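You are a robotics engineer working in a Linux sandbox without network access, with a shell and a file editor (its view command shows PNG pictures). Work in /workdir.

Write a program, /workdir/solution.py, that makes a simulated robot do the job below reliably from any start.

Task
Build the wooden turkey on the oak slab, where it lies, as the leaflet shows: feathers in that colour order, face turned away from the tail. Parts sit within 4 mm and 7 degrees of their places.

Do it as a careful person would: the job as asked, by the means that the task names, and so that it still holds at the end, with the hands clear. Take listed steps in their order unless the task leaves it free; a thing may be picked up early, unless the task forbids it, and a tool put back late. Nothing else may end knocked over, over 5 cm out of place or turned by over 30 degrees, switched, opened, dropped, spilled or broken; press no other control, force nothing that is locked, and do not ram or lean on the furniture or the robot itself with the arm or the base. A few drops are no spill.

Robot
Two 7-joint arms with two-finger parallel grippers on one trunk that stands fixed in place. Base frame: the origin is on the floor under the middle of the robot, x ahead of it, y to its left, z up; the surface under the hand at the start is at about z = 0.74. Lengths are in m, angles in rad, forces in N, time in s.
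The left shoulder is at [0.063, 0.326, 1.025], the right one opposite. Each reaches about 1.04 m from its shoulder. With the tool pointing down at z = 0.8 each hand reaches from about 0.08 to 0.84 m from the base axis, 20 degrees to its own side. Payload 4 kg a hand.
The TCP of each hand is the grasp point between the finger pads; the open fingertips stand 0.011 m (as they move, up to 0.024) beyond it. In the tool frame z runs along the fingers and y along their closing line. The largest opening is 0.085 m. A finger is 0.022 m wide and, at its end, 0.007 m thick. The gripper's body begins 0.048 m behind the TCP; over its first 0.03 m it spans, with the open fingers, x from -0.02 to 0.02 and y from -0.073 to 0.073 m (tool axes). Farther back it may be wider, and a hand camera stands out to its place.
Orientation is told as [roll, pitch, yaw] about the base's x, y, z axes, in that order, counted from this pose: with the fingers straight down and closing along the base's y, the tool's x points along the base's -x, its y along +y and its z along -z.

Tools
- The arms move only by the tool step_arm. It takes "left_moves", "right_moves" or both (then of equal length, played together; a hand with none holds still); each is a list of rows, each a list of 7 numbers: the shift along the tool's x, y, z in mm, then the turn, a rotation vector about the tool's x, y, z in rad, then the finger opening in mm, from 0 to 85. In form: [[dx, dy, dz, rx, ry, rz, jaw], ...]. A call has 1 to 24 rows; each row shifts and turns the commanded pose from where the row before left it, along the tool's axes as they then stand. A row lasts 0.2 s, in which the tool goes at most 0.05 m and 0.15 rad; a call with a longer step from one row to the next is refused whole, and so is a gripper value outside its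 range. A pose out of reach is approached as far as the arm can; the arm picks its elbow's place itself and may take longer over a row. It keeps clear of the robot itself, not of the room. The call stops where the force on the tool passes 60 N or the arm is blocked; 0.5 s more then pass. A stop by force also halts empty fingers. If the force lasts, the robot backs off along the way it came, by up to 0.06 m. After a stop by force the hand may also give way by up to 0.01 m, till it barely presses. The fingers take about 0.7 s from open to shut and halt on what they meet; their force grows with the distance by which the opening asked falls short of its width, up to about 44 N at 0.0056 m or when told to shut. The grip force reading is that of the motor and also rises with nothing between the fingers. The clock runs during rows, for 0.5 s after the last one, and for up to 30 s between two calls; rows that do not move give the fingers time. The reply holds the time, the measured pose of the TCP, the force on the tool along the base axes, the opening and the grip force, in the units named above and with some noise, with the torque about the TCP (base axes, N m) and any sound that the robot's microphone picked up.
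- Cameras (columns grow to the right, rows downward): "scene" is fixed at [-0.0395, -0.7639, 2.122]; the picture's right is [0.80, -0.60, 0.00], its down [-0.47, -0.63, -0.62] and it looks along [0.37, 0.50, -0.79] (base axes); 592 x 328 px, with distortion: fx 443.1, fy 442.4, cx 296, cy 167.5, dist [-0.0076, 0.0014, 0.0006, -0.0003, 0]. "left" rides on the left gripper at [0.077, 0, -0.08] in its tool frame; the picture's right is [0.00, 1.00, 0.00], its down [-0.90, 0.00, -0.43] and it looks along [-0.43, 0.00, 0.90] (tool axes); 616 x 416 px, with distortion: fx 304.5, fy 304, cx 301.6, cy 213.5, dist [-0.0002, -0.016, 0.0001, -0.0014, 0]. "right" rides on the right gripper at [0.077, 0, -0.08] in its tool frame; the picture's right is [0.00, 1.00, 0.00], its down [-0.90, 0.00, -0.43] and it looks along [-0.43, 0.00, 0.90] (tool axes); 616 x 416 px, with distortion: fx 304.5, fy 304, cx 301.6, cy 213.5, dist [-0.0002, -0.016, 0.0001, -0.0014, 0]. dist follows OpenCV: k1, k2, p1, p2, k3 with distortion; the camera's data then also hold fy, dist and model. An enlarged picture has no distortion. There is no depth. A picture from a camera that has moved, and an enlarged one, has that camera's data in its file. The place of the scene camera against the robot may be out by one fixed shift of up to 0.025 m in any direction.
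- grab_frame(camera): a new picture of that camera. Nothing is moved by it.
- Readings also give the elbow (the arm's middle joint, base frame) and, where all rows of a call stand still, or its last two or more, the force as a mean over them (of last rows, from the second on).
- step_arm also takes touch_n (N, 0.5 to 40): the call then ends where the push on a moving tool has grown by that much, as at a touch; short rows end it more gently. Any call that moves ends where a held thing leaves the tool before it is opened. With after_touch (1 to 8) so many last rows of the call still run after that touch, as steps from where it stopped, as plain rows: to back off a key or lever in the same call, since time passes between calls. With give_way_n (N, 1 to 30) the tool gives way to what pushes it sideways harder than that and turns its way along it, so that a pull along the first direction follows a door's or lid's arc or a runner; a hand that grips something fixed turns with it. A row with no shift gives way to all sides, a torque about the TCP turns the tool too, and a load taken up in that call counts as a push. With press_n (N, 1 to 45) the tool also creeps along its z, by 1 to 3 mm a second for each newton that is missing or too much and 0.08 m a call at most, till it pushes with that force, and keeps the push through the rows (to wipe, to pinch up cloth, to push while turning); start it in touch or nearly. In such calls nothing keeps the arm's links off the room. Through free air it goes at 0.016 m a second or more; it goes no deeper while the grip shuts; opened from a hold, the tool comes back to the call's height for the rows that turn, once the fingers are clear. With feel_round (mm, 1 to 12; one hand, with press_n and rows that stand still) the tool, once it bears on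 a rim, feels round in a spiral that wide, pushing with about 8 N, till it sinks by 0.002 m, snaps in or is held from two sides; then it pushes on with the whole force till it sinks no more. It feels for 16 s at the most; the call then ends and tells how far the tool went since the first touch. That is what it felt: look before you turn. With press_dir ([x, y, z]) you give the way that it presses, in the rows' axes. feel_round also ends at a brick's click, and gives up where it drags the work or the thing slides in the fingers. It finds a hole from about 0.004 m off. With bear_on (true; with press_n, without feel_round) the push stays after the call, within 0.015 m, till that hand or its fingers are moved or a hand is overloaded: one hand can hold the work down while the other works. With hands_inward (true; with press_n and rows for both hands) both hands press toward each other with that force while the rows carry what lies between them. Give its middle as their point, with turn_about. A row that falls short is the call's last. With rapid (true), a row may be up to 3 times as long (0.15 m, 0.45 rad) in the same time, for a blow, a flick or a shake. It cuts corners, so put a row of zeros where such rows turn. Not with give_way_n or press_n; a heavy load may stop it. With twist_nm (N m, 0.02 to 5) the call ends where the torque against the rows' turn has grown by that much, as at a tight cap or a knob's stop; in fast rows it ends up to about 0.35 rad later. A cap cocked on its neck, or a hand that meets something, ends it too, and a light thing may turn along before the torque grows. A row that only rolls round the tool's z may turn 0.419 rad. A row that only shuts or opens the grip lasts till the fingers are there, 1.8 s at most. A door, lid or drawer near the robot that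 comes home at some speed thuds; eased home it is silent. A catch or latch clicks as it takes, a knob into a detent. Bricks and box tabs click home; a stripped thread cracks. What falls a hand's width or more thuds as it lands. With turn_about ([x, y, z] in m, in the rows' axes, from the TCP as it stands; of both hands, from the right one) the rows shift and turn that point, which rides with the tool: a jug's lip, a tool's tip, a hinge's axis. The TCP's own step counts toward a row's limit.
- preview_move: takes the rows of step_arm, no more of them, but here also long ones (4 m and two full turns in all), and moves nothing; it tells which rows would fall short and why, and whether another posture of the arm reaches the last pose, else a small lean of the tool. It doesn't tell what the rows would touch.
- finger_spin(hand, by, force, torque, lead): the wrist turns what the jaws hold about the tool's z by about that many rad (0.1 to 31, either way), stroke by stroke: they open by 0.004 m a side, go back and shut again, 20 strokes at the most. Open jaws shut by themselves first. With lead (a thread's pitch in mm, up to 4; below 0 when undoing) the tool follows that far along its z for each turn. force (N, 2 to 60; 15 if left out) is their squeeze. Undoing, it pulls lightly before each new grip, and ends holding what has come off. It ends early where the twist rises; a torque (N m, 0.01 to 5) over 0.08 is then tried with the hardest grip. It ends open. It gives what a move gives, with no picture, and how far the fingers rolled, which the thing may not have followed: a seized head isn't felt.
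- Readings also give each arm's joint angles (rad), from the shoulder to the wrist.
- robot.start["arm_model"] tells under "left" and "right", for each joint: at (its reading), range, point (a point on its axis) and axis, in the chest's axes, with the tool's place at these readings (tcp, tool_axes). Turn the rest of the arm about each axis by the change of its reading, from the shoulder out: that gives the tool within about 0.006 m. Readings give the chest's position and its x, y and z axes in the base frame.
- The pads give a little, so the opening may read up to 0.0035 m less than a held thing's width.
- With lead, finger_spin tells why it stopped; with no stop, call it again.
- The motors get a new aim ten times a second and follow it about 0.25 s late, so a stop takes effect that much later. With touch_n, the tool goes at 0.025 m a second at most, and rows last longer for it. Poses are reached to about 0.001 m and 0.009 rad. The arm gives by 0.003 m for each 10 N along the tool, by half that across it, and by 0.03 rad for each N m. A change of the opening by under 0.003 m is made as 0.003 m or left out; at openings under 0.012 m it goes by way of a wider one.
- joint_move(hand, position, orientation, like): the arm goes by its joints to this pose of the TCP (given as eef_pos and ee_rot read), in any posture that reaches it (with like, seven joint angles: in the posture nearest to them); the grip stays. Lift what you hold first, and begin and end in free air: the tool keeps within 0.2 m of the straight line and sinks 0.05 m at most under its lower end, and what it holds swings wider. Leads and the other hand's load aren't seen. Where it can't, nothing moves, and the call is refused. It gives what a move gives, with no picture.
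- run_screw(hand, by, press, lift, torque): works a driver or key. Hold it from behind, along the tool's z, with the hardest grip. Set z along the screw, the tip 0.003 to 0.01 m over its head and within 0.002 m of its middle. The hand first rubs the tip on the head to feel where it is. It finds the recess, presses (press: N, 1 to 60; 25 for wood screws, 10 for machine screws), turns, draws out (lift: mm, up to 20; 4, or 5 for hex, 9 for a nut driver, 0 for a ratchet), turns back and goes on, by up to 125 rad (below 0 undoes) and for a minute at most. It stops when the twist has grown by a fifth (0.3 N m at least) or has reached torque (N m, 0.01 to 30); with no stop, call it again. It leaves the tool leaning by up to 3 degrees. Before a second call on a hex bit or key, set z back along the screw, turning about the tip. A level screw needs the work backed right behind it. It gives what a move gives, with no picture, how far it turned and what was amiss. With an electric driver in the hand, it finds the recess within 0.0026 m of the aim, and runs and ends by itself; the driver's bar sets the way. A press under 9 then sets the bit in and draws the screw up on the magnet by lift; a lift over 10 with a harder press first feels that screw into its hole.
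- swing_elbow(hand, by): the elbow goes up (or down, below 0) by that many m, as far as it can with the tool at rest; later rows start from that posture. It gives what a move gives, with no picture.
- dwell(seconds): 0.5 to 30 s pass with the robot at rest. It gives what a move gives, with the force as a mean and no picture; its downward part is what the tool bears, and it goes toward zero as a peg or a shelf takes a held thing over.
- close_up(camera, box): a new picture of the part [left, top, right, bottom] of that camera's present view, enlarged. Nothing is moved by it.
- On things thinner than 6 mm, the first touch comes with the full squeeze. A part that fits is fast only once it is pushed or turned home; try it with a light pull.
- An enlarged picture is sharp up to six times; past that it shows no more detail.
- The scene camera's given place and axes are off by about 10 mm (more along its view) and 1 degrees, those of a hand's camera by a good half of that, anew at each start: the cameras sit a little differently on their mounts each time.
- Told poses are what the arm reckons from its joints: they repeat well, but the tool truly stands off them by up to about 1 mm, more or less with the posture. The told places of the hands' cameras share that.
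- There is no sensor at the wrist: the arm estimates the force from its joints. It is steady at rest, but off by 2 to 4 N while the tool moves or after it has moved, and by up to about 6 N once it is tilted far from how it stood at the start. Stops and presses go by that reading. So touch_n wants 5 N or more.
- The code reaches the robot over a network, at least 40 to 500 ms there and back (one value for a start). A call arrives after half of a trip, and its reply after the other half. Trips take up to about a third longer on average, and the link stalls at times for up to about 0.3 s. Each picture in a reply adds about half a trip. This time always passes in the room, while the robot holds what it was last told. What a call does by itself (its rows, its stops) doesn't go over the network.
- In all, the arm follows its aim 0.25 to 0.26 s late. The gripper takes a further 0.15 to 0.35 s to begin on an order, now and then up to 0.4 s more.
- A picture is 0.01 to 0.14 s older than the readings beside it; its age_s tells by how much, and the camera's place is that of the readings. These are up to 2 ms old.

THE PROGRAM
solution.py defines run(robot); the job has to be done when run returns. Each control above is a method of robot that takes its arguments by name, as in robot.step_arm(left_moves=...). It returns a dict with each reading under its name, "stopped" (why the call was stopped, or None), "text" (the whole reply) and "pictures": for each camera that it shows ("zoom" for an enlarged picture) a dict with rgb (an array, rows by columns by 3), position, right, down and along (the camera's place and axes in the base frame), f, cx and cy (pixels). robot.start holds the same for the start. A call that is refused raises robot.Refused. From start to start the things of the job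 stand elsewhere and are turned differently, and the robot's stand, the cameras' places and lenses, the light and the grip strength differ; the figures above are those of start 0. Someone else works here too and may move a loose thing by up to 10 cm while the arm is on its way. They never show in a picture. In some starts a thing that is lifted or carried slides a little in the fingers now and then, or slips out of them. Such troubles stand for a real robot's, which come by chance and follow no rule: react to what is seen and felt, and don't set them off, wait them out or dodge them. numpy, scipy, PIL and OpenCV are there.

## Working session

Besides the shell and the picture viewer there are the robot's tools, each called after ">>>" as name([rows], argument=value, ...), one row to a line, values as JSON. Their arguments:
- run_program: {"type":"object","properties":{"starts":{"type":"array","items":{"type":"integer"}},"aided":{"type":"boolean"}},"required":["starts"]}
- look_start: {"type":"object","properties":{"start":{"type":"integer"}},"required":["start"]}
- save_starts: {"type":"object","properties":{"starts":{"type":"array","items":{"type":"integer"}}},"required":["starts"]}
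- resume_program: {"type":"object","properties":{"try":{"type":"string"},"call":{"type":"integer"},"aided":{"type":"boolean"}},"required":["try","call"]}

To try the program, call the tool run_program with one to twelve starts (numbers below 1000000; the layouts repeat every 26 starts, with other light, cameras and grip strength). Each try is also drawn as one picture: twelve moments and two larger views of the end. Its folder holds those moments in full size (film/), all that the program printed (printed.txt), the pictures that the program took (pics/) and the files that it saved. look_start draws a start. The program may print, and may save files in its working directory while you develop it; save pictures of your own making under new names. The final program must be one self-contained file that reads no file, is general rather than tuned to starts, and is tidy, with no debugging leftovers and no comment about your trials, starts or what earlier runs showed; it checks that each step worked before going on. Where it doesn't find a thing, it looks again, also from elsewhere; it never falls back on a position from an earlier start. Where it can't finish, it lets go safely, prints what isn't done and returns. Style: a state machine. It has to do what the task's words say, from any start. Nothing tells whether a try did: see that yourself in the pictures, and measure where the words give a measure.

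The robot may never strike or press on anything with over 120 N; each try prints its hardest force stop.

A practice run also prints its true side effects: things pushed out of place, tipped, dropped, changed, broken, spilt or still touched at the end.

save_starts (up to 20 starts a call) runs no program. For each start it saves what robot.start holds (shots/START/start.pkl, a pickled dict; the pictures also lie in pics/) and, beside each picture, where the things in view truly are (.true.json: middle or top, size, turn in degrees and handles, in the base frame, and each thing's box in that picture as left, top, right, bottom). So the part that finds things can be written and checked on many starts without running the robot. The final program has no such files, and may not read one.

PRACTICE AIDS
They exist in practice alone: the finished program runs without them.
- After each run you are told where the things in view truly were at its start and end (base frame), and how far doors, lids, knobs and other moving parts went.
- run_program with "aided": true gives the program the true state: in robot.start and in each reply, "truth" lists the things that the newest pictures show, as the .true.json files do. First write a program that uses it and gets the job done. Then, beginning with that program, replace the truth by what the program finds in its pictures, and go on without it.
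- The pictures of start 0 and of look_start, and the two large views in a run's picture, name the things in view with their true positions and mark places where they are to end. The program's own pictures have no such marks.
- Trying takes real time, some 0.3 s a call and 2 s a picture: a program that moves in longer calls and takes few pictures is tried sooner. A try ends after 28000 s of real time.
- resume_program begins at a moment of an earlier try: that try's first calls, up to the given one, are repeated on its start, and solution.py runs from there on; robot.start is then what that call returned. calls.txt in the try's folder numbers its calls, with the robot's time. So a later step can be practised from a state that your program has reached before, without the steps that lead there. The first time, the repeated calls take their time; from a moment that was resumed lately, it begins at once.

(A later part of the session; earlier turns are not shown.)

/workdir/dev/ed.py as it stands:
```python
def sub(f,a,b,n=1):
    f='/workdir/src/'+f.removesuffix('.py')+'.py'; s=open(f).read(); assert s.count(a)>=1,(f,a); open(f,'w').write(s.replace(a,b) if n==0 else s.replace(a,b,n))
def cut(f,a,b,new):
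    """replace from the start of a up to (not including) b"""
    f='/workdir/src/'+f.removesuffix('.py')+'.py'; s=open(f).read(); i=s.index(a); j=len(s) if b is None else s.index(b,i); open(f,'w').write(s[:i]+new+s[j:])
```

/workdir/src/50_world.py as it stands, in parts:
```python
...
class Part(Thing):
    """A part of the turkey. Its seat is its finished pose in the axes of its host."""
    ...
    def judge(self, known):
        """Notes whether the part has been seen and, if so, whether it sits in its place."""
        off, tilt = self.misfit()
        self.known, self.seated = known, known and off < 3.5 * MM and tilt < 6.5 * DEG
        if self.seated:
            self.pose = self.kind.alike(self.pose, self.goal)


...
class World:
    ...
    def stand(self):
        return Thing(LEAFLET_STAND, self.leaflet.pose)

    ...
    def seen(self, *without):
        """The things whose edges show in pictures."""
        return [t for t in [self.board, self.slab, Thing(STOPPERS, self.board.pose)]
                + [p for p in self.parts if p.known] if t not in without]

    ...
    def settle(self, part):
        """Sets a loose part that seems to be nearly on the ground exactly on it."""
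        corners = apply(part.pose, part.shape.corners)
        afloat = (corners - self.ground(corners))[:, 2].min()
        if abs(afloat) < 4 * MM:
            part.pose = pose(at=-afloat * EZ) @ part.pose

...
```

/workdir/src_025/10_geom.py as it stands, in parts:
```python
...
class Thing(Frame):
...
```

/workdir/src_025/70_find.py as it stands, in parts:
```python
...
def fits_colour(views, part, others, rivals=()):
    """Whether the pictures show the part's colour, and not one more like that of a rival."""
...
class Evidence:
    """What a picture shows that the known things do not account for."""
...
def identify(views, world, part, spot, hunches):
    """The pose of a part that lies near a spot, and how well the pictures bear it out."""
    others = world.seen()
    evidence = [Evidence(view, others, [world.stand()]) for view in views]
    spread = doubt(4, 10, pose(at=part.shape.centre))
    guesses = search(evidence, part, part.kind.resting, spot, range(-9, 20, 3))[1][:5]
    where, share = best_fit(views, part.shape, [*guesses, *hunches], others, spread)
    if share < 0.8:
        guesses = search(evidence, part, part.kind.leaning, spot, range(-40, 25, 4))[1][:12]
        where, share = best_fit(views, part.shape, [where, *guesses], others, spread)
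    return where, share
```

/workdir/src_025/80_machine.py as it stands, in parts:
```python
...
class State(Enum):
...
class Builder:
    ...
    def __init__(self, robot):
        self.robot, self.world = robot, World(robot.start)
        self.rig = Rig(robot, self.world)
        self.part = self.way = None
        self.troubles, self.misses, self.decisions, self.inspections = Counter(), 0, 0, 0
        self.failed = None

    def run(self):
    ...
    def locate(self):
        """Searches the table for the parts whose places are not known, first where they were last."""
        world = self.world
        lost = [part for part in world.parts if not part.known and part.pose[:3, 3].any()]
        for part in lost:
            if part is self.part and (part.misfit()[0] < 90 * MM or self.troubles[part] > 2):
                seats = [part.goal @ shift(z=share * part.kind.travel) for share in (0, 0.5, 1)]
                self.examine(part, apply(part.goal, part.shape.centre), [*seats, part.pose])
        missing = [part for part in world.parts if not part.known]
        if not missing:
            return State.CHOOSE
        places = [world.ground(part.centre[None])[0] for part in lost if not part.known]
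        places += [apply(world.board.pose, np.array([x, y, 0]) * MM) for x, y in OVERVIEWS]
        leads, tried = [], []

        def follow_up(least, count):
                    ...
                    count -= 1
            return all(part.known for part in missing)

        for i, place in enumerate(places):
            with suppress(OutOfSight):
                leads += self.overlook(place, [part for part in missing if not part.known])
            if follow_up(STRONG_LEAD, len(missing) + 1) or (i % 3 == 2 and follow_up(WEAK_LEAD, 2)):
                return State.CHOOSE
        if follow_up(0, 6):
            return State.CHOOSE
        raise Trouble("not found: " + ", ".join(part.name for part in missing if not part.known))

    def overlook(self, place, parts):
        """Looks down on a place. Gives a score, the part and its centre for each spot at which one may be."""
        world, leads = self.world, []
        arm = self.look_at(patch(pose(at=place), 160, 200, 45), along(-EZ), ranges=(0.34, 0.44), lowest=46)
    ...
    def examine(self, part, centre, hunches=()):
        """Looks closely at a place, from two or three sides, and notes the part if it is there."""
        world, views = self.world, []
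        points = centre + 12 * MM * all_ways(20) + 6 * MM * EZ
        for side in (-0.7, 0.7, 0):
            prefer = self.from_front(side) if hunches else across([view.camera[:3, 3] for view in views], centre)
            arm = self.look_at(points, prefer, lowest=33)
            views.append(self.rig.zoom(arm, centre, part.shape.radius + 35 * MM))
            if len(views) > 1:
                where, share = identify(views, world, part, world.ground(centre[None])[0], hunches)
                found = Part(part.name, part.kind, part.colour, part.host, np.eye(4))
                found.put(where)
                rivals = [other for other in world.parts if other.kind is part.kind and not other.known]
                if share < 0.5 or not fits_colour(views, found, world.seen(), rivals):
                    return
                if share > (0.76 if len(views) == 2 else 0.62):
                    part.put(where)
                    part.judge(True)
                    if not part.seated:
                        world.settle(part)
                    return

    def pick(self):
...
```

View /workdir/v/a.png

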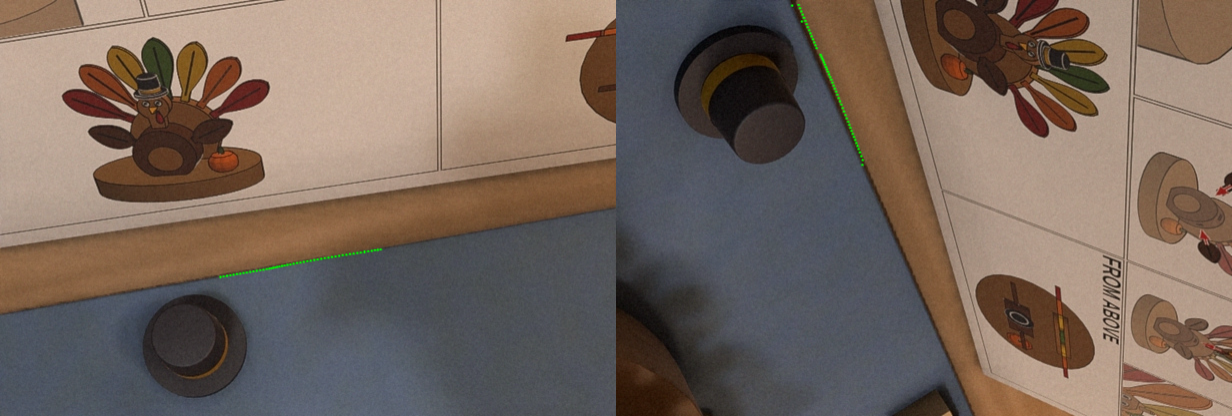

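```bash
cd /workdir/dev && python3 - <<'E'
from ed import *
sub('70_find','''    others = world.seen()
    evidence = [Evidence(view, others, [world.stand()]) for view in views]
''','''    others = [*world.seen(), Thing(ROOM, world.board.pose)]
    evidence = [Evidence(view, world.seen(), [world.stand()]) for view in views]
''')
sub('80_machine','''                if share > (0.76 if len(views) == 2 else 0.62):
                    part.put(where)
                    part.judge(True)
                    if not part.seated:
                        world.settle(part)
                    return
''','''                if share > (0.76 if len(views) == 2 else 0.7):
                    self.found(part, where)
                    return
        if share > 0.6:
            self.glimpses.append((share, part, where))

    def found(self, part, where):
        part.put(where)
        part.judge(True)
        if not part.seated:
            self.world.settle(part)
''')
sub('80_machine','''                found = Part(part.name, part.kind, part.colour, part.host, np.eye(4))
                found.put(where)
''','''                double = Part(part.name, part.kind, part.colour, part.host, np.eye(4))
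                double.put(where)
''')
sub('80_machine','not fits_colour(views, found, world.seen(), rivals)','not fits_colour(views, double, world.seen(), rivals)')
sub('80_machine','''        """Looks closely at a place, from two or three sides, and notes the part if it is there."""''','''        """Looks closely at a place, from two or three sides; notes the part if it is there, or a glimpse of it."""''')
sub('80_machine','''        if follow_up(0, 6):
            return State.CHOOSE
        raise''','''        follow_up(0, 6)
        for _, part, where in sorted(self.glimpses, key=lambda glimpse: -glimpse[0]):
            if not part.known:
                self.found(part, where)
        if all(part.known for part in missing):
            return State.CHOOSE
        raise''')
sub('80_machine','''        """Searches the table for the parts whose places are not known, first where they were last."""
        world = self.world
''','''        """Searches the table for the parts whose places are not known, first where they were last.

        A doubtful glimpse of a part counts only when the whole search has shown nothing better.
        """
        world, self.glimpses = self.world, []
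''')
sub('80_machine','''        self.failed = None
''','''        self.failed, self.glimpses = None, []
''')
E
cd ..; n=$(grep -n "TROUBLE" runs/027_start148/trace.txt | head -1 | cut -d: -f1); tail -n +$((n-16)) runs/027_start148/trace.txt | grep -v "park\|CHOOSE\|RECOVER\|CHECK_BOARD\|   hold" | cut -c1-200 | head -42
```

```text
   place left dir [ 0.01  0.08 -1.  ] watch [ 0.8   0.3  -0.52]
[159|345s] AIM yellow feather
   joint[161] [0.95 0.91] tip [-3.72  0.27 37.8 ] rot [-0.17 -0.22  0.33] part [ 0.55  0.1   0.54  0.04 -0.27  0.42] host [ 3.23 -0.39  0.43]
   joint[165] [0.92 0.62] tip [-0.22  0.77  4.25] rot [-0.4  -1.66 -0.81] part [-0.18  0.29 -3.5  -0.11  0.36 -0.03] host [-3.51 -0.4   1.44]
   joint[169] [0.96 0.63] tip [ 0.53 -0.55  4.42] rot [-0.13 -1.01 -0.62] part [-0.3   0.01  2.46  0.08 -0.01 -0.14] host [-1.73 -1.1   2.23]
[169|359s] INSERT yellow feather
   before push: tip [0.56 0.1  1.48]
   push 4.5 None tip [-0.08 -0.02 -4.62] F [-0.27 -1.46  0.64]
   push 20.5 None tip [  0.43   0.57 -19.45] F [0.34 0.68 3.6 ]
   joint[183] [0.92 0.63] tip [ -2.12   0.1  -19.16] rot [0.5  1.22 0.24] part [-2.33 -0.76  0.9  -0.12  1.32 -0.07] host [-0.36 -1.14  0.37]
[183|381s] RELEASE yellow feather
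   joint[188] [0.94 0.63] tip [ -0.32   0.84 -23.45] rot [ 3.02 -0.04  0.23] part [ 2.75  0.38 -4.04  1.75 -2.21 -0.67] host [ 1.83 -1.12 -0.98]
  TROUBLE RELEASE the yellow feather is not in its place
[191|399s] PICK yellow feather
  TROUBLE PICK the yellow feather is not where it was
[197|421s] LOCATE yellow feather
     identify 0.89
   examine yellow feather [636.72  40.13 913.96] True [-0.03  0.38  0.92]
[201|428s] PICK yellow feather
   take left w6 c0.8 at[ 0.   -8.81 84.36] z[ 0.    0.97 -0.26] dir [ 0.01 -0.8  -0.59] corr [ 0.49  2.06  2.4   0.58  0.94 -0.08] open 30
     opening 6.0 F [-2.1  0.1  1.7] err [-0.3   0.16 -0.03  0.13  0.18  0.26]
[209|456s] DECIDE yellow feather
[210|456s] CARRY yellow feather
   place left dir [-0.   -0.85 -0.52] watch [ 0.75  0.58 -0.32]
[212|464s] AIM yellow feather
   joint[214] [0.9  0.54] tip [-3.45 -0.65 44.74] rot [-1.99 -0.65 -1.49] part [ 0.28 -0.81  1.4  -1.58 -0.2  -0.14] host [ 2.87  2.9  -4.87]
   joint[218] [0.91 0.56] tip [-1.14 -0.84  9.45] rot [-0.04 -2.02 -1.6 ] part [ 0.23 -0.61  0.52  0.03 -0.15  0.07] host [-2.6  -0.02 -0.08]
   joint[222] [0.88 0.6 ] tip [-1.41 -0.76  4.01] rot [ 0.38 -0.57 -1.01] part [ 0.28  1.   -3.8  -0.13  0.08 -0.27] host [-0.49  1.75 -3.42]
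[222|478s] INSERT yellow feather
   before push: tip [ 0.12 -0.13  2.89]
   push 4.5 None tip [-0.11 -1.67  2.23] F [-0.39 -0.71  8.07]
[231|496s] AIM yellow feather
   joint[233] [0.91 0.56] tip [-1.55  0.17  8.22] rot [ 0.54 -0.35  0.45] part [-0.57  2.87  3.73  1.48  0.12  0.58] host [0.06 1.42 2.41]
   joint[237] [0.9  0.55] tip [-1.94 -1.91  9.52] rot [ 0.1  -0.03  0.77] part [ 0.29 -0.54 -0.43  0.01 -0.08 -0.17] host [ 2.15  1.34 -0.81]
   joint[241] [0.91 0.92] tip [13.13  4.81 -0.54] rot [-0.08  6.15  1.52] part [ 0.2  -2.87 -0.25  0.04 -0.03 -0.54] host [-1.27 -7.1   1.69]
[242|512s] DECIDE yellow feather
[243|512s] CARRY yellow feather
   place left dir [ 0.02 -0.81 -0.58] watch [ 0.74  0.59 -0.34]
[244|515s] AIM yellow feather
   joint[246] [0.55 0.91] tip [-3.13 -8.27 46.57] rot [-5.79  0.78  0.65] part [-2.36 -5.23  6.55 -6.02  1.18  0.51] host [ 0.27  3.82 -0.45]
  TROUBLE AIM the yellow feather and its place are not clearly seen
[246|515s] DECIDE yellow feather
```

```bash
cd /workdir; cat build.sh; wc -l src/*.py; ls; grep -n "def see_joint" -A90 src/50_world.py src/70_find.py src/80_machine.py | head -200
```

```text
#!/bin/bash
# build.sh [dev files...]
cd /workdir; cat src/*.py > solution.py
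for f in "$@"; do cat dev/$f.py >> solution.py; done
python3 -m py_compile solution.py && wc -l solution.py
    21 src/00_head.py
   327 src/10_geom.py
   215 src/20_kit.py
   201 src/30_vision.py
   118 src/40_arm.py
   469 src/50_world.py
   193 src/60_rig.py
   216 src/70_find.py
   626 src/80_machine.py
  2386 total
__pycache__
build.sh
dev
good_021.py
mont.py
pics
plain_022.py
plain_025.py
py
runs
shots
solution.py
src
src_024
src_025
src_old
start0
tab.py
v
src/80_machine.py:417:    def see_joint(self, arm):
src/80_machine.py-418-        """Fits the part and its host to both hands' pictures; gives the shares that these bear out."""
src/80_machine.py-419-        world, part, host = self.world, self.part, self.part.host
src/80_machine.py-420-        middle = (part.centre + 2 * apply(part.goal, part.kind.travel * MM * EZ)) / 3
src/80_machine.py-421-        views = self.look_from((arm, arm.other), middle, 70 * MM)
src/80_machine.py-422-        if host is world.slab:
src/80_machine.py-423-            host.put(host.pose, doubt(2, 0.1))
src/80_machine.py-424-        else:
src/80_machine.py-425-            host.put(host.pose if host.misfit()[0] < 6 * MM else host.goal, doubt(2, 1))
src/80_machine.py-426-        if arm.load:
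src/80_machine.py-427-            shares = self.see_hold(arm, views, host)
src/80_machine.py-428-        else:
src/80_machine.py-429-            fit(views, [host], world.seen())
src/80_machine.py-430-            part.put(part.goal, doubt((0.3, 0.3, 2), 3, shift(z=part.kind.travel / 2)))
src/80_machine.py-431-            shares = fit(views, [part, host], world.seen())
src/80_machine.py-432-        part.pose = part.kind.alike(part.pose, part.goal)
src/80_machine.py-433-        if arm.load:
src/80_machine.py-434-            arm.hold = inv(arm.pose) @ part.pose
src/80_machine.py-435-        return shares
src/80_machine.py-436-
src/80_machine.py-437-    def tool_for(self, height, aside=(0, 0)):
src/80_machine.py-438-        """The holder's pose that has the part's tip so many mm before its hole."""
src/80_machine.py-439-        return self.part.goal @ shift(*aside, self.part.kind.travel + height) @ inv(self.holder.hold)
src/80_machine.py-440-
src/80_machine.py-441-    def tip_error(self):
src/80_machine.py-442-        """The part's tip in mm from the mouth of its hole, in the hole's axes."""
src/80_machine.py-443-        return (inv(self.part.goal) @ self.part.pose)[:3, 3] / MM - self.part.kind.travel * EZ
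src/80_machine.py-444-
src/80_machine.py-445-    def aim(self):
src/80_machine.py-446-        """Lines the part up with its hole, in steps, looking anew at each."""
src/80_machine.py-447-        rig, arm, part = self.rig, self.holder, self.part
src/80_machine.py-448-        for height in (9, 4, 4, 4):
src/80_machine.py-449-            shares = self.see_joint(arm)
src/80_machine.py-450-            if min(shares) < SEEN or shares[0] < 0.65 - 0.04 * self.troubles[part]:
src/80_machine.py-451-                raise Trouble(f"the {part.name} and its place are not clearly seen")
src/80_machine.py-452-            off, tilt = gap(self.tool_for(self.tip_error()[2]), arm.pose)
src/80_machine.py-453-            if off > 12 * MM or tilt > 8 * DEG:
src/80_machine.py-454-                rig.move(arm, [pose(at=part.goal[:3, 2] * max(APPROACH - self.tip_error()[2], 0) * MM) @ arm.aim])
src/80_machine.py-455-                return State.DECIDE
src/80_machine.py-456-            if self.tip_error()[2] < 7 and np.hypot(*self.tip_error()[:2]) < 2.5 and tilt < 1.5 * DEG:
src/80_machine.py-457-                break
src/80_machine.py-458-            rig.steer(arm, self.tool_for(max(height, self.tip_error()[2] - 4)), 0.3)
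src/80_machine.py-459-            rig.steer(arm, self.tool_for(height), 0.15)
src/80_machine.py-460-        return State.INSERT
src/80_machine.py-461-
src/80_machine.py-462-    def creep(self, arm, place):
src/80_machine.py-463-        """Brings the tip to a place near its hole, in small steps since the joints stick and slip."""
src/80_machine.py-464-        for allowed in np.linspace(0.35, 0.75, 10):
src/80_machine.py-465-            off = self.tip_error() - place
src/80_machine.py-466-            if np.hypot(*off[:2]) < allowed and abs(off[2]) < 1.3:
src/80_machine.py-467-                return
src/80_machine.py-468-            self.rig.glide(arm, [pose(at=-0.6 * MM * self.part.goal[:3, :3] @ off) @ arm.aim], 0.05)
src/80_machine.py-469-
src/80_machine.py-470-    def push(self, arm, depth, speed, **options):
src/80_machine.py-471-        """Moves the held part along the line of its hole, aiming its tip at a depth in mm."""
src/80_machine.py-472-        way = -(self.tip_error()[2] + depth) * MM * self.part.goal[:3, 2]
src/80_machine.py-473-        return self.rig.glide(arm, [pose(at=way) @ arm.aim], speed, **options)
src/80_machine.py-474-
src/80_machine.py-475-    def insert(self):
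src/80_machine.py-476-        """Tries the hole with a short push; if the tip goes in, pushes the part home and looks."""
src/80_machine.py-477-        arm, part = self.holder, self.part
src/80_machine.py-478-        x, y = unit((inv(part.goal) @ arm.other.camera)[:2, 3])
src/80_machine.py-479-        aside = TRIALS[self.misses] @ [(x, y), (-y, x)]
src/80_machine.py-480-        self.rig.steer(arm, self.tool_for(2.5, aside), 0.05)
src/80_machine.py-481-        self.creep(arm, (*aside, 1.6))
src/80_machine.py-482-        free, axis, travel = arm.force, part.goal[:3, 2], part.kind.travel
src/80_machine.py-483-        hardest = SIDEWAYS_FORCE / max(np.hypot(*axis[:2]), 0.4)
src/80_machine.py-484-        self.push(arm, 4.5, 0.03)
src/80_machine.py-485-        for _ in range(4 if self.tip_error()[2] < -2.2 else 0):
src/80_machine.py-486-            self.push(arm, travel + 1.5, 0.06, touch_n=hardest)
src/80_machine.py-487-            self.see_joint(arm)
src/80_machine.py-488-            blocked = (arm.force - free) @ axis > hardest
src/80_machine.py-489-            if self.tip_error()[2] + travel < (2.5 if blocked else 1.0) and part.misfit()[1] < 5 * DEG:
src/80_machine.py-490-                return State.RELEASE
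src/80_machine.py-491-            if blocked:
src/80_machine.py-492-                break
src/80_machine.py-493-        self.misses += 1
src/80_machine.py-494-        self.rig.glide(arm, [pose(at=(6 - self.tip_error()[2]) * MM * axis) @ arm.pose], 0.1)
src/80_machine.py-495-        if self.misses == len(TRIALS):
src/80_machine.py-496-            raise Trouble(f"the {part.name} does not go in")
src/80_machine.py-497-        return State.AIM
src/80_machine.py-498-
src/80_machine.py-499-    def release(self):
src/80_machine.py-500-        """Lets go, backs off and checks that the part stays; the hat first rights the head, should that nod."""
src/80_machine.py-501-        rig, arm, part, host = self.rig, self.holder, self.part, self.part.host
src/80_machine.py-502-        rig.glide(arm, [arm.pose], 0.05)
src/80_machine.py-503-        if part.kind is HAT and host.pose[:3, 2] @ host.goal[:3, 0] < -1 * DEG:
src/80_machine.py-504-            self.creep(arm, self.tip_error() + HEAD_PLAY * EX)
src/80_machine.py-505-            host.pose = host.goal
src/80_machine.py-506-        arm.load = None
src/80_machine.py-507-        rig.grip(arm, self.way.opening)
```

```bash
cd /workdir; cat src/00_head.py src/10_geom.py
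```

```text
"""Builds the wooden turkey on its oak slab with two arms.

Every part has a model of convex solids whose edges are fitted to the pictures. A planner chooses
arm and grasp, and passes a part from hand to hand where one grasp cannot both lift and seat it.
At each joint the free hand's camera watches while the tenon is lined up with its hole.
"""
from collections import Counter
from contextlib import suppress
from dataclasses import dataclass
from enum import Enum, auto
from functools import cached_property, lru_cache
from itertools import chain, product

import cv2
import numpy as np
from scipy.linalg import block_diag
from scipy.optimize import linear_sum_assignment
from scipy.sparse.csgraph import dijkstra
from scipy.spatial import ConvexHull
from scipy.spatial.transform import Rotation

# ---------------------------------------------------------------- geometry

MM = 1e-3
DEG = np.pi / 180
EX, EY, EZ = np.eye(3)


def pose(turn=np.eye(3), at=(0, 0, 0)):
    """One pose or a stack of them, as 4 x 4 matrices."""
    out = np.zeros(np.broadcast_shapes(np.shape(turn)[:-2], np.shape(at)[:-1]) + (4, 4))
    out[..., :3, :3], out[..., :3, 3], out[..., 3, 3] = turn, at, 1
    return out


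def shift(x=0.0, y=0.0, z=0.0):
    """A pure shift, given in mm."""
    return pose(at=(x * MM, y * MM, z * MM))


def spin(axis, degrees):
    return pose(Rotation.from_rotvec(np.multiply.outer(degrees, axis) * DEG).as_matrix())


def inv(t):
    turn = t[..., :3, :3].swapaxes(-1, -2)
    return pose(turn, -(turn @ t[..., :3, 3:])[..., 0])


def apply(t, points):
    origin = t[..., :3, 3]
    return points @ t[..., :3, :3].swapaxes(-1, -2) + (origin if t.ndim == 2 else origin[..., None, :])


def exp6(step):
    return pose(cv2.Rodrigues(np.array(step[3:], float))[0], step[:3])


def log6(t):
    return np.r_[t[:3, 3], Rotation.from_matrix(t[:3, :3]).as_rotvec()]


def gap(a, b):
    """Distance (m) and angle (rad) between two poses."""
    step = log6(inv(a) @ b)
    return np.linalg.norm(step[:3]), np.linalg.norm(step[3:])


def between(a, b, share):
    return a @ exp6(share * log6(inv(a) @ b))


def unit(v):
    return v / np.maximum(np.linalg.norm(v, axis=-1, keepdims=True), 1e-12)


def facing(way):
    """Poses at the origin whose z axes point along way."""
    z = unit(np.asarray(way, float))
    x = unit(np.cross(np.where(np.abs(z[..., 1:2]) < 0.9, EY, EX), z))
    return pose(np.stack([x, np.cross(z, x), z], -1))


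def plumb(t):
    """The turn nearest to that of a pose whose z axis points straight up."""
    return spin(EZ, np.arctan2(t[1, 0] - t[0, 1], t[0, 0] + t[1, 1]) / DEG)


def spread(a, b, spacing):
    count = max(1, round(np.linalg.norm(b - a) / spacing))
    return a + np.outer((np.arange(count) + 0.5) / count, b - a)


def thin_out(rows, count):
    return rows[::max(1, len(rows) // count)]


def all_ways(count):
    """Directions spread evenly over the sphere."""
    z, angle = 1 - (2 * np.arange(count) + 1) / count, np.arange(count) * np.pi * (3 - np.sqrt(5))
    return np.c_[np.sqrt(1 - z * z) * np.cos(angle), np.sqrt(1 - z * z) * np.sin(angle), z]


def grid(*axes):
    return np.stack(np.meshgrid(*axes, indexing="ij"), -1).reshape(-1, len(axes))


SIGHTS = all_ways(300)


class Solid:
    """The convex hull of some points given in mm."""

    def __init__(self, points):
        self.hull = ConvexHull(np.asarray(points, float) * MM)
        self.corners = self.hull.points[self.hull.vertices]
        self.low, self.high = self.corners.min(0), self.corners.max(0)
        bounds = np.c_[np.r_[-np.eye(3), np.eye(3)], np.r_[self.low, -self.high]]
        self.planes = np.unique(np.vstack([self.hull.equations, bounds]).round(6), axis=0)
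        self.centre = (self.low + self.high) / 2
        self.radius = np.linalg.norm(self.corners - self.centre, axis=1).max()

    def edges(self):
        hull, normals = self.hull, self.hull.equations[:, :3]
        for i, (triangle, others) in enumerate(zip(hull.simplices, hull.neighbors)):
            for k, j in enumerate(others):
                if j > i and normals[i] @ normals[j] < 1 - 1e-6:
                    a, b = hull.points[np.delete(triangle, k)]
                    yield a, b, normals[i], normals[j]

    def heights(self, points):
        """How far the points lie outside each face."""
        return points @ self.planes[:, :3].T + self.planes[:, 3]

    def crosses(self, starts, ends):
        """Which of the straight lines pass through the solid, more than grazing it."""
        first, last = self.heights(starts) + 0.15 * MM, self.heights(ends) + 0.15 * MM
        share = first / np.where(first == last, 1e-12, first - last)
        enter, leave = np.where(first > 0, share, 0).max(1), np.where(last > 0, share, 1).min(1)
        return (enter < leave) & ~((first > 0) & (last > 0)).any(1)

    def skin(self, spacing):
        """Points all over the surface."""
        points = [self.corners] + [spread(a, b, spacing) for a, b, first, second in self.edges()
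                                   if first @ second < 0.75]
        for a, b, c in self.hull.points[self.hull.simplices]:
            n = int(max(np.linalg.norm(b - a), np.linalg.norm(c - a), np.linalg.norm(c - b)) / spacing) + 1
            i, j = np.nonzero(np.add.outer(np.arange(n + 1), np.arange(n + 1)) <= n)
            points.append(a + np.outer(i / n, b - a) + np.outer(j / n, c - a))
        points = np.vstack(points)
        return points[np.unique(np.round((points - self.centre) / spacing), axis=0, return_index=True)[1]]


class Shape:
    """Convex solids and lines drawn on them (mouths of holes, painted marks)."""

    def __init__(self, solids, marks=(), spacing=1.5):
        self.solids, self.marks, self.spacing = solids, marks, spacing * MM
        self.corners = np.vstack([s.corners for s in solids])
        self.low, self.high = self.corners.min(0), self.corners.max(0)
        self.centre = (self.low + self.high) / 2
        self.radius = np.linalg.norm(self.corners - self.centre, axis=1).max()

    @cached_property
    def samples(self):
        """Rows of: point on an edge, its direction, the normals of its two faces, and if it is sharp."""
        rows = []

        def add(a, b, first, second, sharp, others=()):
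            points = spread(a, b, self.spacing)
            for other in others:
                points = points[other.heights(points).max(1) > 0.05 * MM]
            rest = np.r_[unit(b - a), first, second, sharp]
            rows.append(np.hstack([points, np.tile(rest, (len(points), 1))]))

        for solid in self.solids:
            others = [s for s in self.solids if s is not solid]
            for a, b, first, second in solid.edges():
                add(a, b, first, second, first @ second < 0.75, others)
        for line, normal in self.marks:
            line = np.asarray(line, float) * MM
            for a, b in zip(line[:-1], line[1:]):
                add(a, b, normal, normal, True)
        return np.vstack(rows)

    def outline(self, eye):
        """The rows of samples that lie on edges seen from an eye."""
        rows = self.samples
        to_eye = unit(eye - rows[:, :3])
        first, second = (rows[:, 6:9] * to_eye).sum(1), (rows[:, 9:12] * to_eye).sum(1)
        shown = (first * second < 0) | ((rows[:, 12] > 0) & (np.minimum(first, second) > 0.08))
        rows = rows[shown & (np.abs((rows[:, 3:6] * to_eye).sum(1)) < 0.95)]
        return rows[~self.hides(np.broadcast_to(eye, (len(rows), 3)), rows[:, :3])]

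    @cached_property
    def sketches(self):
        """A sparse outline as seen from each of the SIGHTS."""
        return [self.outline(self.centre + 0.3 * way)[::3] for way in SIGHTS]

    @cached_property
    def rests(self):
        """The directions that point up when the shape lies at rest on a plane."""
        weight = np.average([s.corners.mean(0) for s in self.solids], 0, [s.hull.volume for s in self.solids])
        planes = ConvexHull(self.corners).equations
        heights = -(planes[:, :3] @ weight + planes[:, 3])
        feet = weight + heights[:, None] * planes[:, :3]
        stable = (feet @ planes[:, :3].T + planes[:, 3]).max(1) < 0.01 * MM
        return -planes[stable, :3][np.argsort(heights[stable])]

    @cached_property
    def skin(self):
        return np.vstack([s.skin(np.clip(s.radius / 5, 5 * MM, 14 * MM)) for s in self.solids])

    @cached_property
    def fine_skin(self):
        return np.vstack([s.skin(max(2 * MM, self.radius / 22)) for s in self.solids])

    @cached_property
    def core(self):
        """Points well inside the shape's outline from any side."""
        return np.vstack([s.centre + 0.6 * (s.skin(5 * MM) - s.centre) for s in self.solids])

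    def distance(self, points, limit):
        """A lower bound of each point's distance from the shape, cut off at limit."""
        out = np.full(len(points), limit)
        close = within(points, self, limit)
        for solid in self.solids if len(close) else ():
            near = close[within(points[close], solid, limit)]
            out[near] = np.minimum(out[near], solid.heights(points[near]).max(1))
        return out

    def hides(self, eyes, points):
        """Which of the points cannot be seen from their eyes; all in the shape's axes."""
        out = np.zeros(len(points), bool)
        ways = unit(points - eyes)
        close = np.nonzero(passes(eyes, ways, self))[0]
        for solid in self.solids if len(close) else ():
            near = close[~out[close] & passes(eyes[close], ways[close], solid)]
            if len(near):
                out[near] = solid.crosses(eyes[near], points[near])
        return out


def within(points, body, margin):
    """The indices of the points that lie in a body's widened bounding box."""
    near = np.nonzero((points[:, 2] > body.low[2] - margin) & (points[:, 2] < body.high[2] + margin))[0]
    flat = points[near, :2]
    return near[((flat > body.low[:2] - margin) & (flat < body.high[:2] + margin)).all(1)]


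def passes(starts, ways, body):
    """Which of the lines meet a body's bounding sphere."""
    to = body.centre - starts
    return (to * to).sum(1) - (to * ways).sum(1) ** 2 < body.radius ** 2


def box(x, y, z):
    """Each side is a range, or a size about zero."""
    return Solid(list(product(*(s if np.ndim(s) else (-s / 2, s / 2) for s in (x, y, z)))))


def prism(thickness, outline):
    """An outline of (y, z) points drawn out along x."""
    faces = thickness if np.ndim(thickness) else (-thickness / 2, thickness / 2)
    return Solid([(x, y, z) for x in faces for y, z in outline])


def plate(thickness, outline):
    """A prism whose outline is given for y >= 0 and mirrored."""
    return prism(thickness, [(side * y, z) for y, z in outline for side in (-1, 1)])


def ring(a, b=None, count=24):
    angles = np.linspace(0, 2 * np.pi, count + 1)
    return np.c_[a * np.cos(angles), (b or a) * np.sin(angles)]


def turned(profile, at=(0, 0), count=24):
    """A profile of (radius, z) points turned about the z axis."""
    return Solid([(at[0] + x, at[1] + y, z) for r, z in profile for x, y in ring(r, count=count)])


def arc(radius, height, end, count):
    angles = np.linspace(0, end * DEG, count + 1)
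    return list(zip(radius * np.sin(angles), height + radius * np.cos(angles)))


def mouth(frame, x, y):
    """The mark of a hole x by y mm that opens along the z axis of frame."""
    corners = np.array([(-x, -y, 0), (x, -y, 0), (x, y, 0), (-x, y, 0), (-x, -y, 0)]) / 2
    return apply(frame, corners * MM) / MM, frame[:3, 2]


def on_faces(thickness, line):
    """The marks of a line of (y, z) points painted on both faces of a plate."""
    return [([(side * thickness / 2, y, z) for y, z in line], side * EX) for side in (-1, 1)]


def doubt(mm, degrees, about=np.eye(4)):
    """The covariance of a pose, from standard deviations along and round the axes of about."""
    turn = about[:3, :3]
    carry = np.block([[turn, np.cross(about[:3, 3], turn.T).T], [np.zeros((3, 3)), turn]])
    carry = carry * np.r_[np.broadcast_to(mm, 3) * MM, np.broadcast_to(degrees, 3) * DEG]
    return carry @ carry.T


class Frame:
    """A pose that is estimated from pictures; without a covariance it is taken as exact."""

    def __init__(self, where, covariance=None):
        self.put(where, covariance)

    def put(self, where, covariance=None):
        self.pose, self.guess, self.covariance = where, where, covariance


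class Thing(Frame):
    def __init__(self, shape, where, covariance=None):
        super().__init__(where, covariance)
        self.shape = shape

    @property
    def centre(self):
        return apply(self.pose, self.shape.centre)


def distance(points, things, limit):
    """How far each point is from the nearest of the things, up to limit."""
    flat = points.reshape(-1, 3)
    out = np.full(len(flat), limit)
    low, high = flat.min(0) - limit, flat.max(0) + limit
    for thing in things:
        corners = apply(thing.pose, thing.shape.corners)
        if (corners.min(0) < high).all() and (corners.max(0) > low).all():
            out = np.minimum(out, thing.shape.distance(apply(inv(thing.pose), flat), limit))
    return out.reshape(points.shape[:-1])


def hidden(eyes, points, things):
    """Which of the points the things hide from the eyes."""
    eyes, points = np.broadcast_arrays(eyes, points)
    out = np.zeros(points.shape[:-1], bool)
    for thing in things:
        back, left = inv(thing.pose), ~out
        out[left] = thing.shape.hides(apply(back, eyes[left]), apply(back, points[left]))
    return out
```

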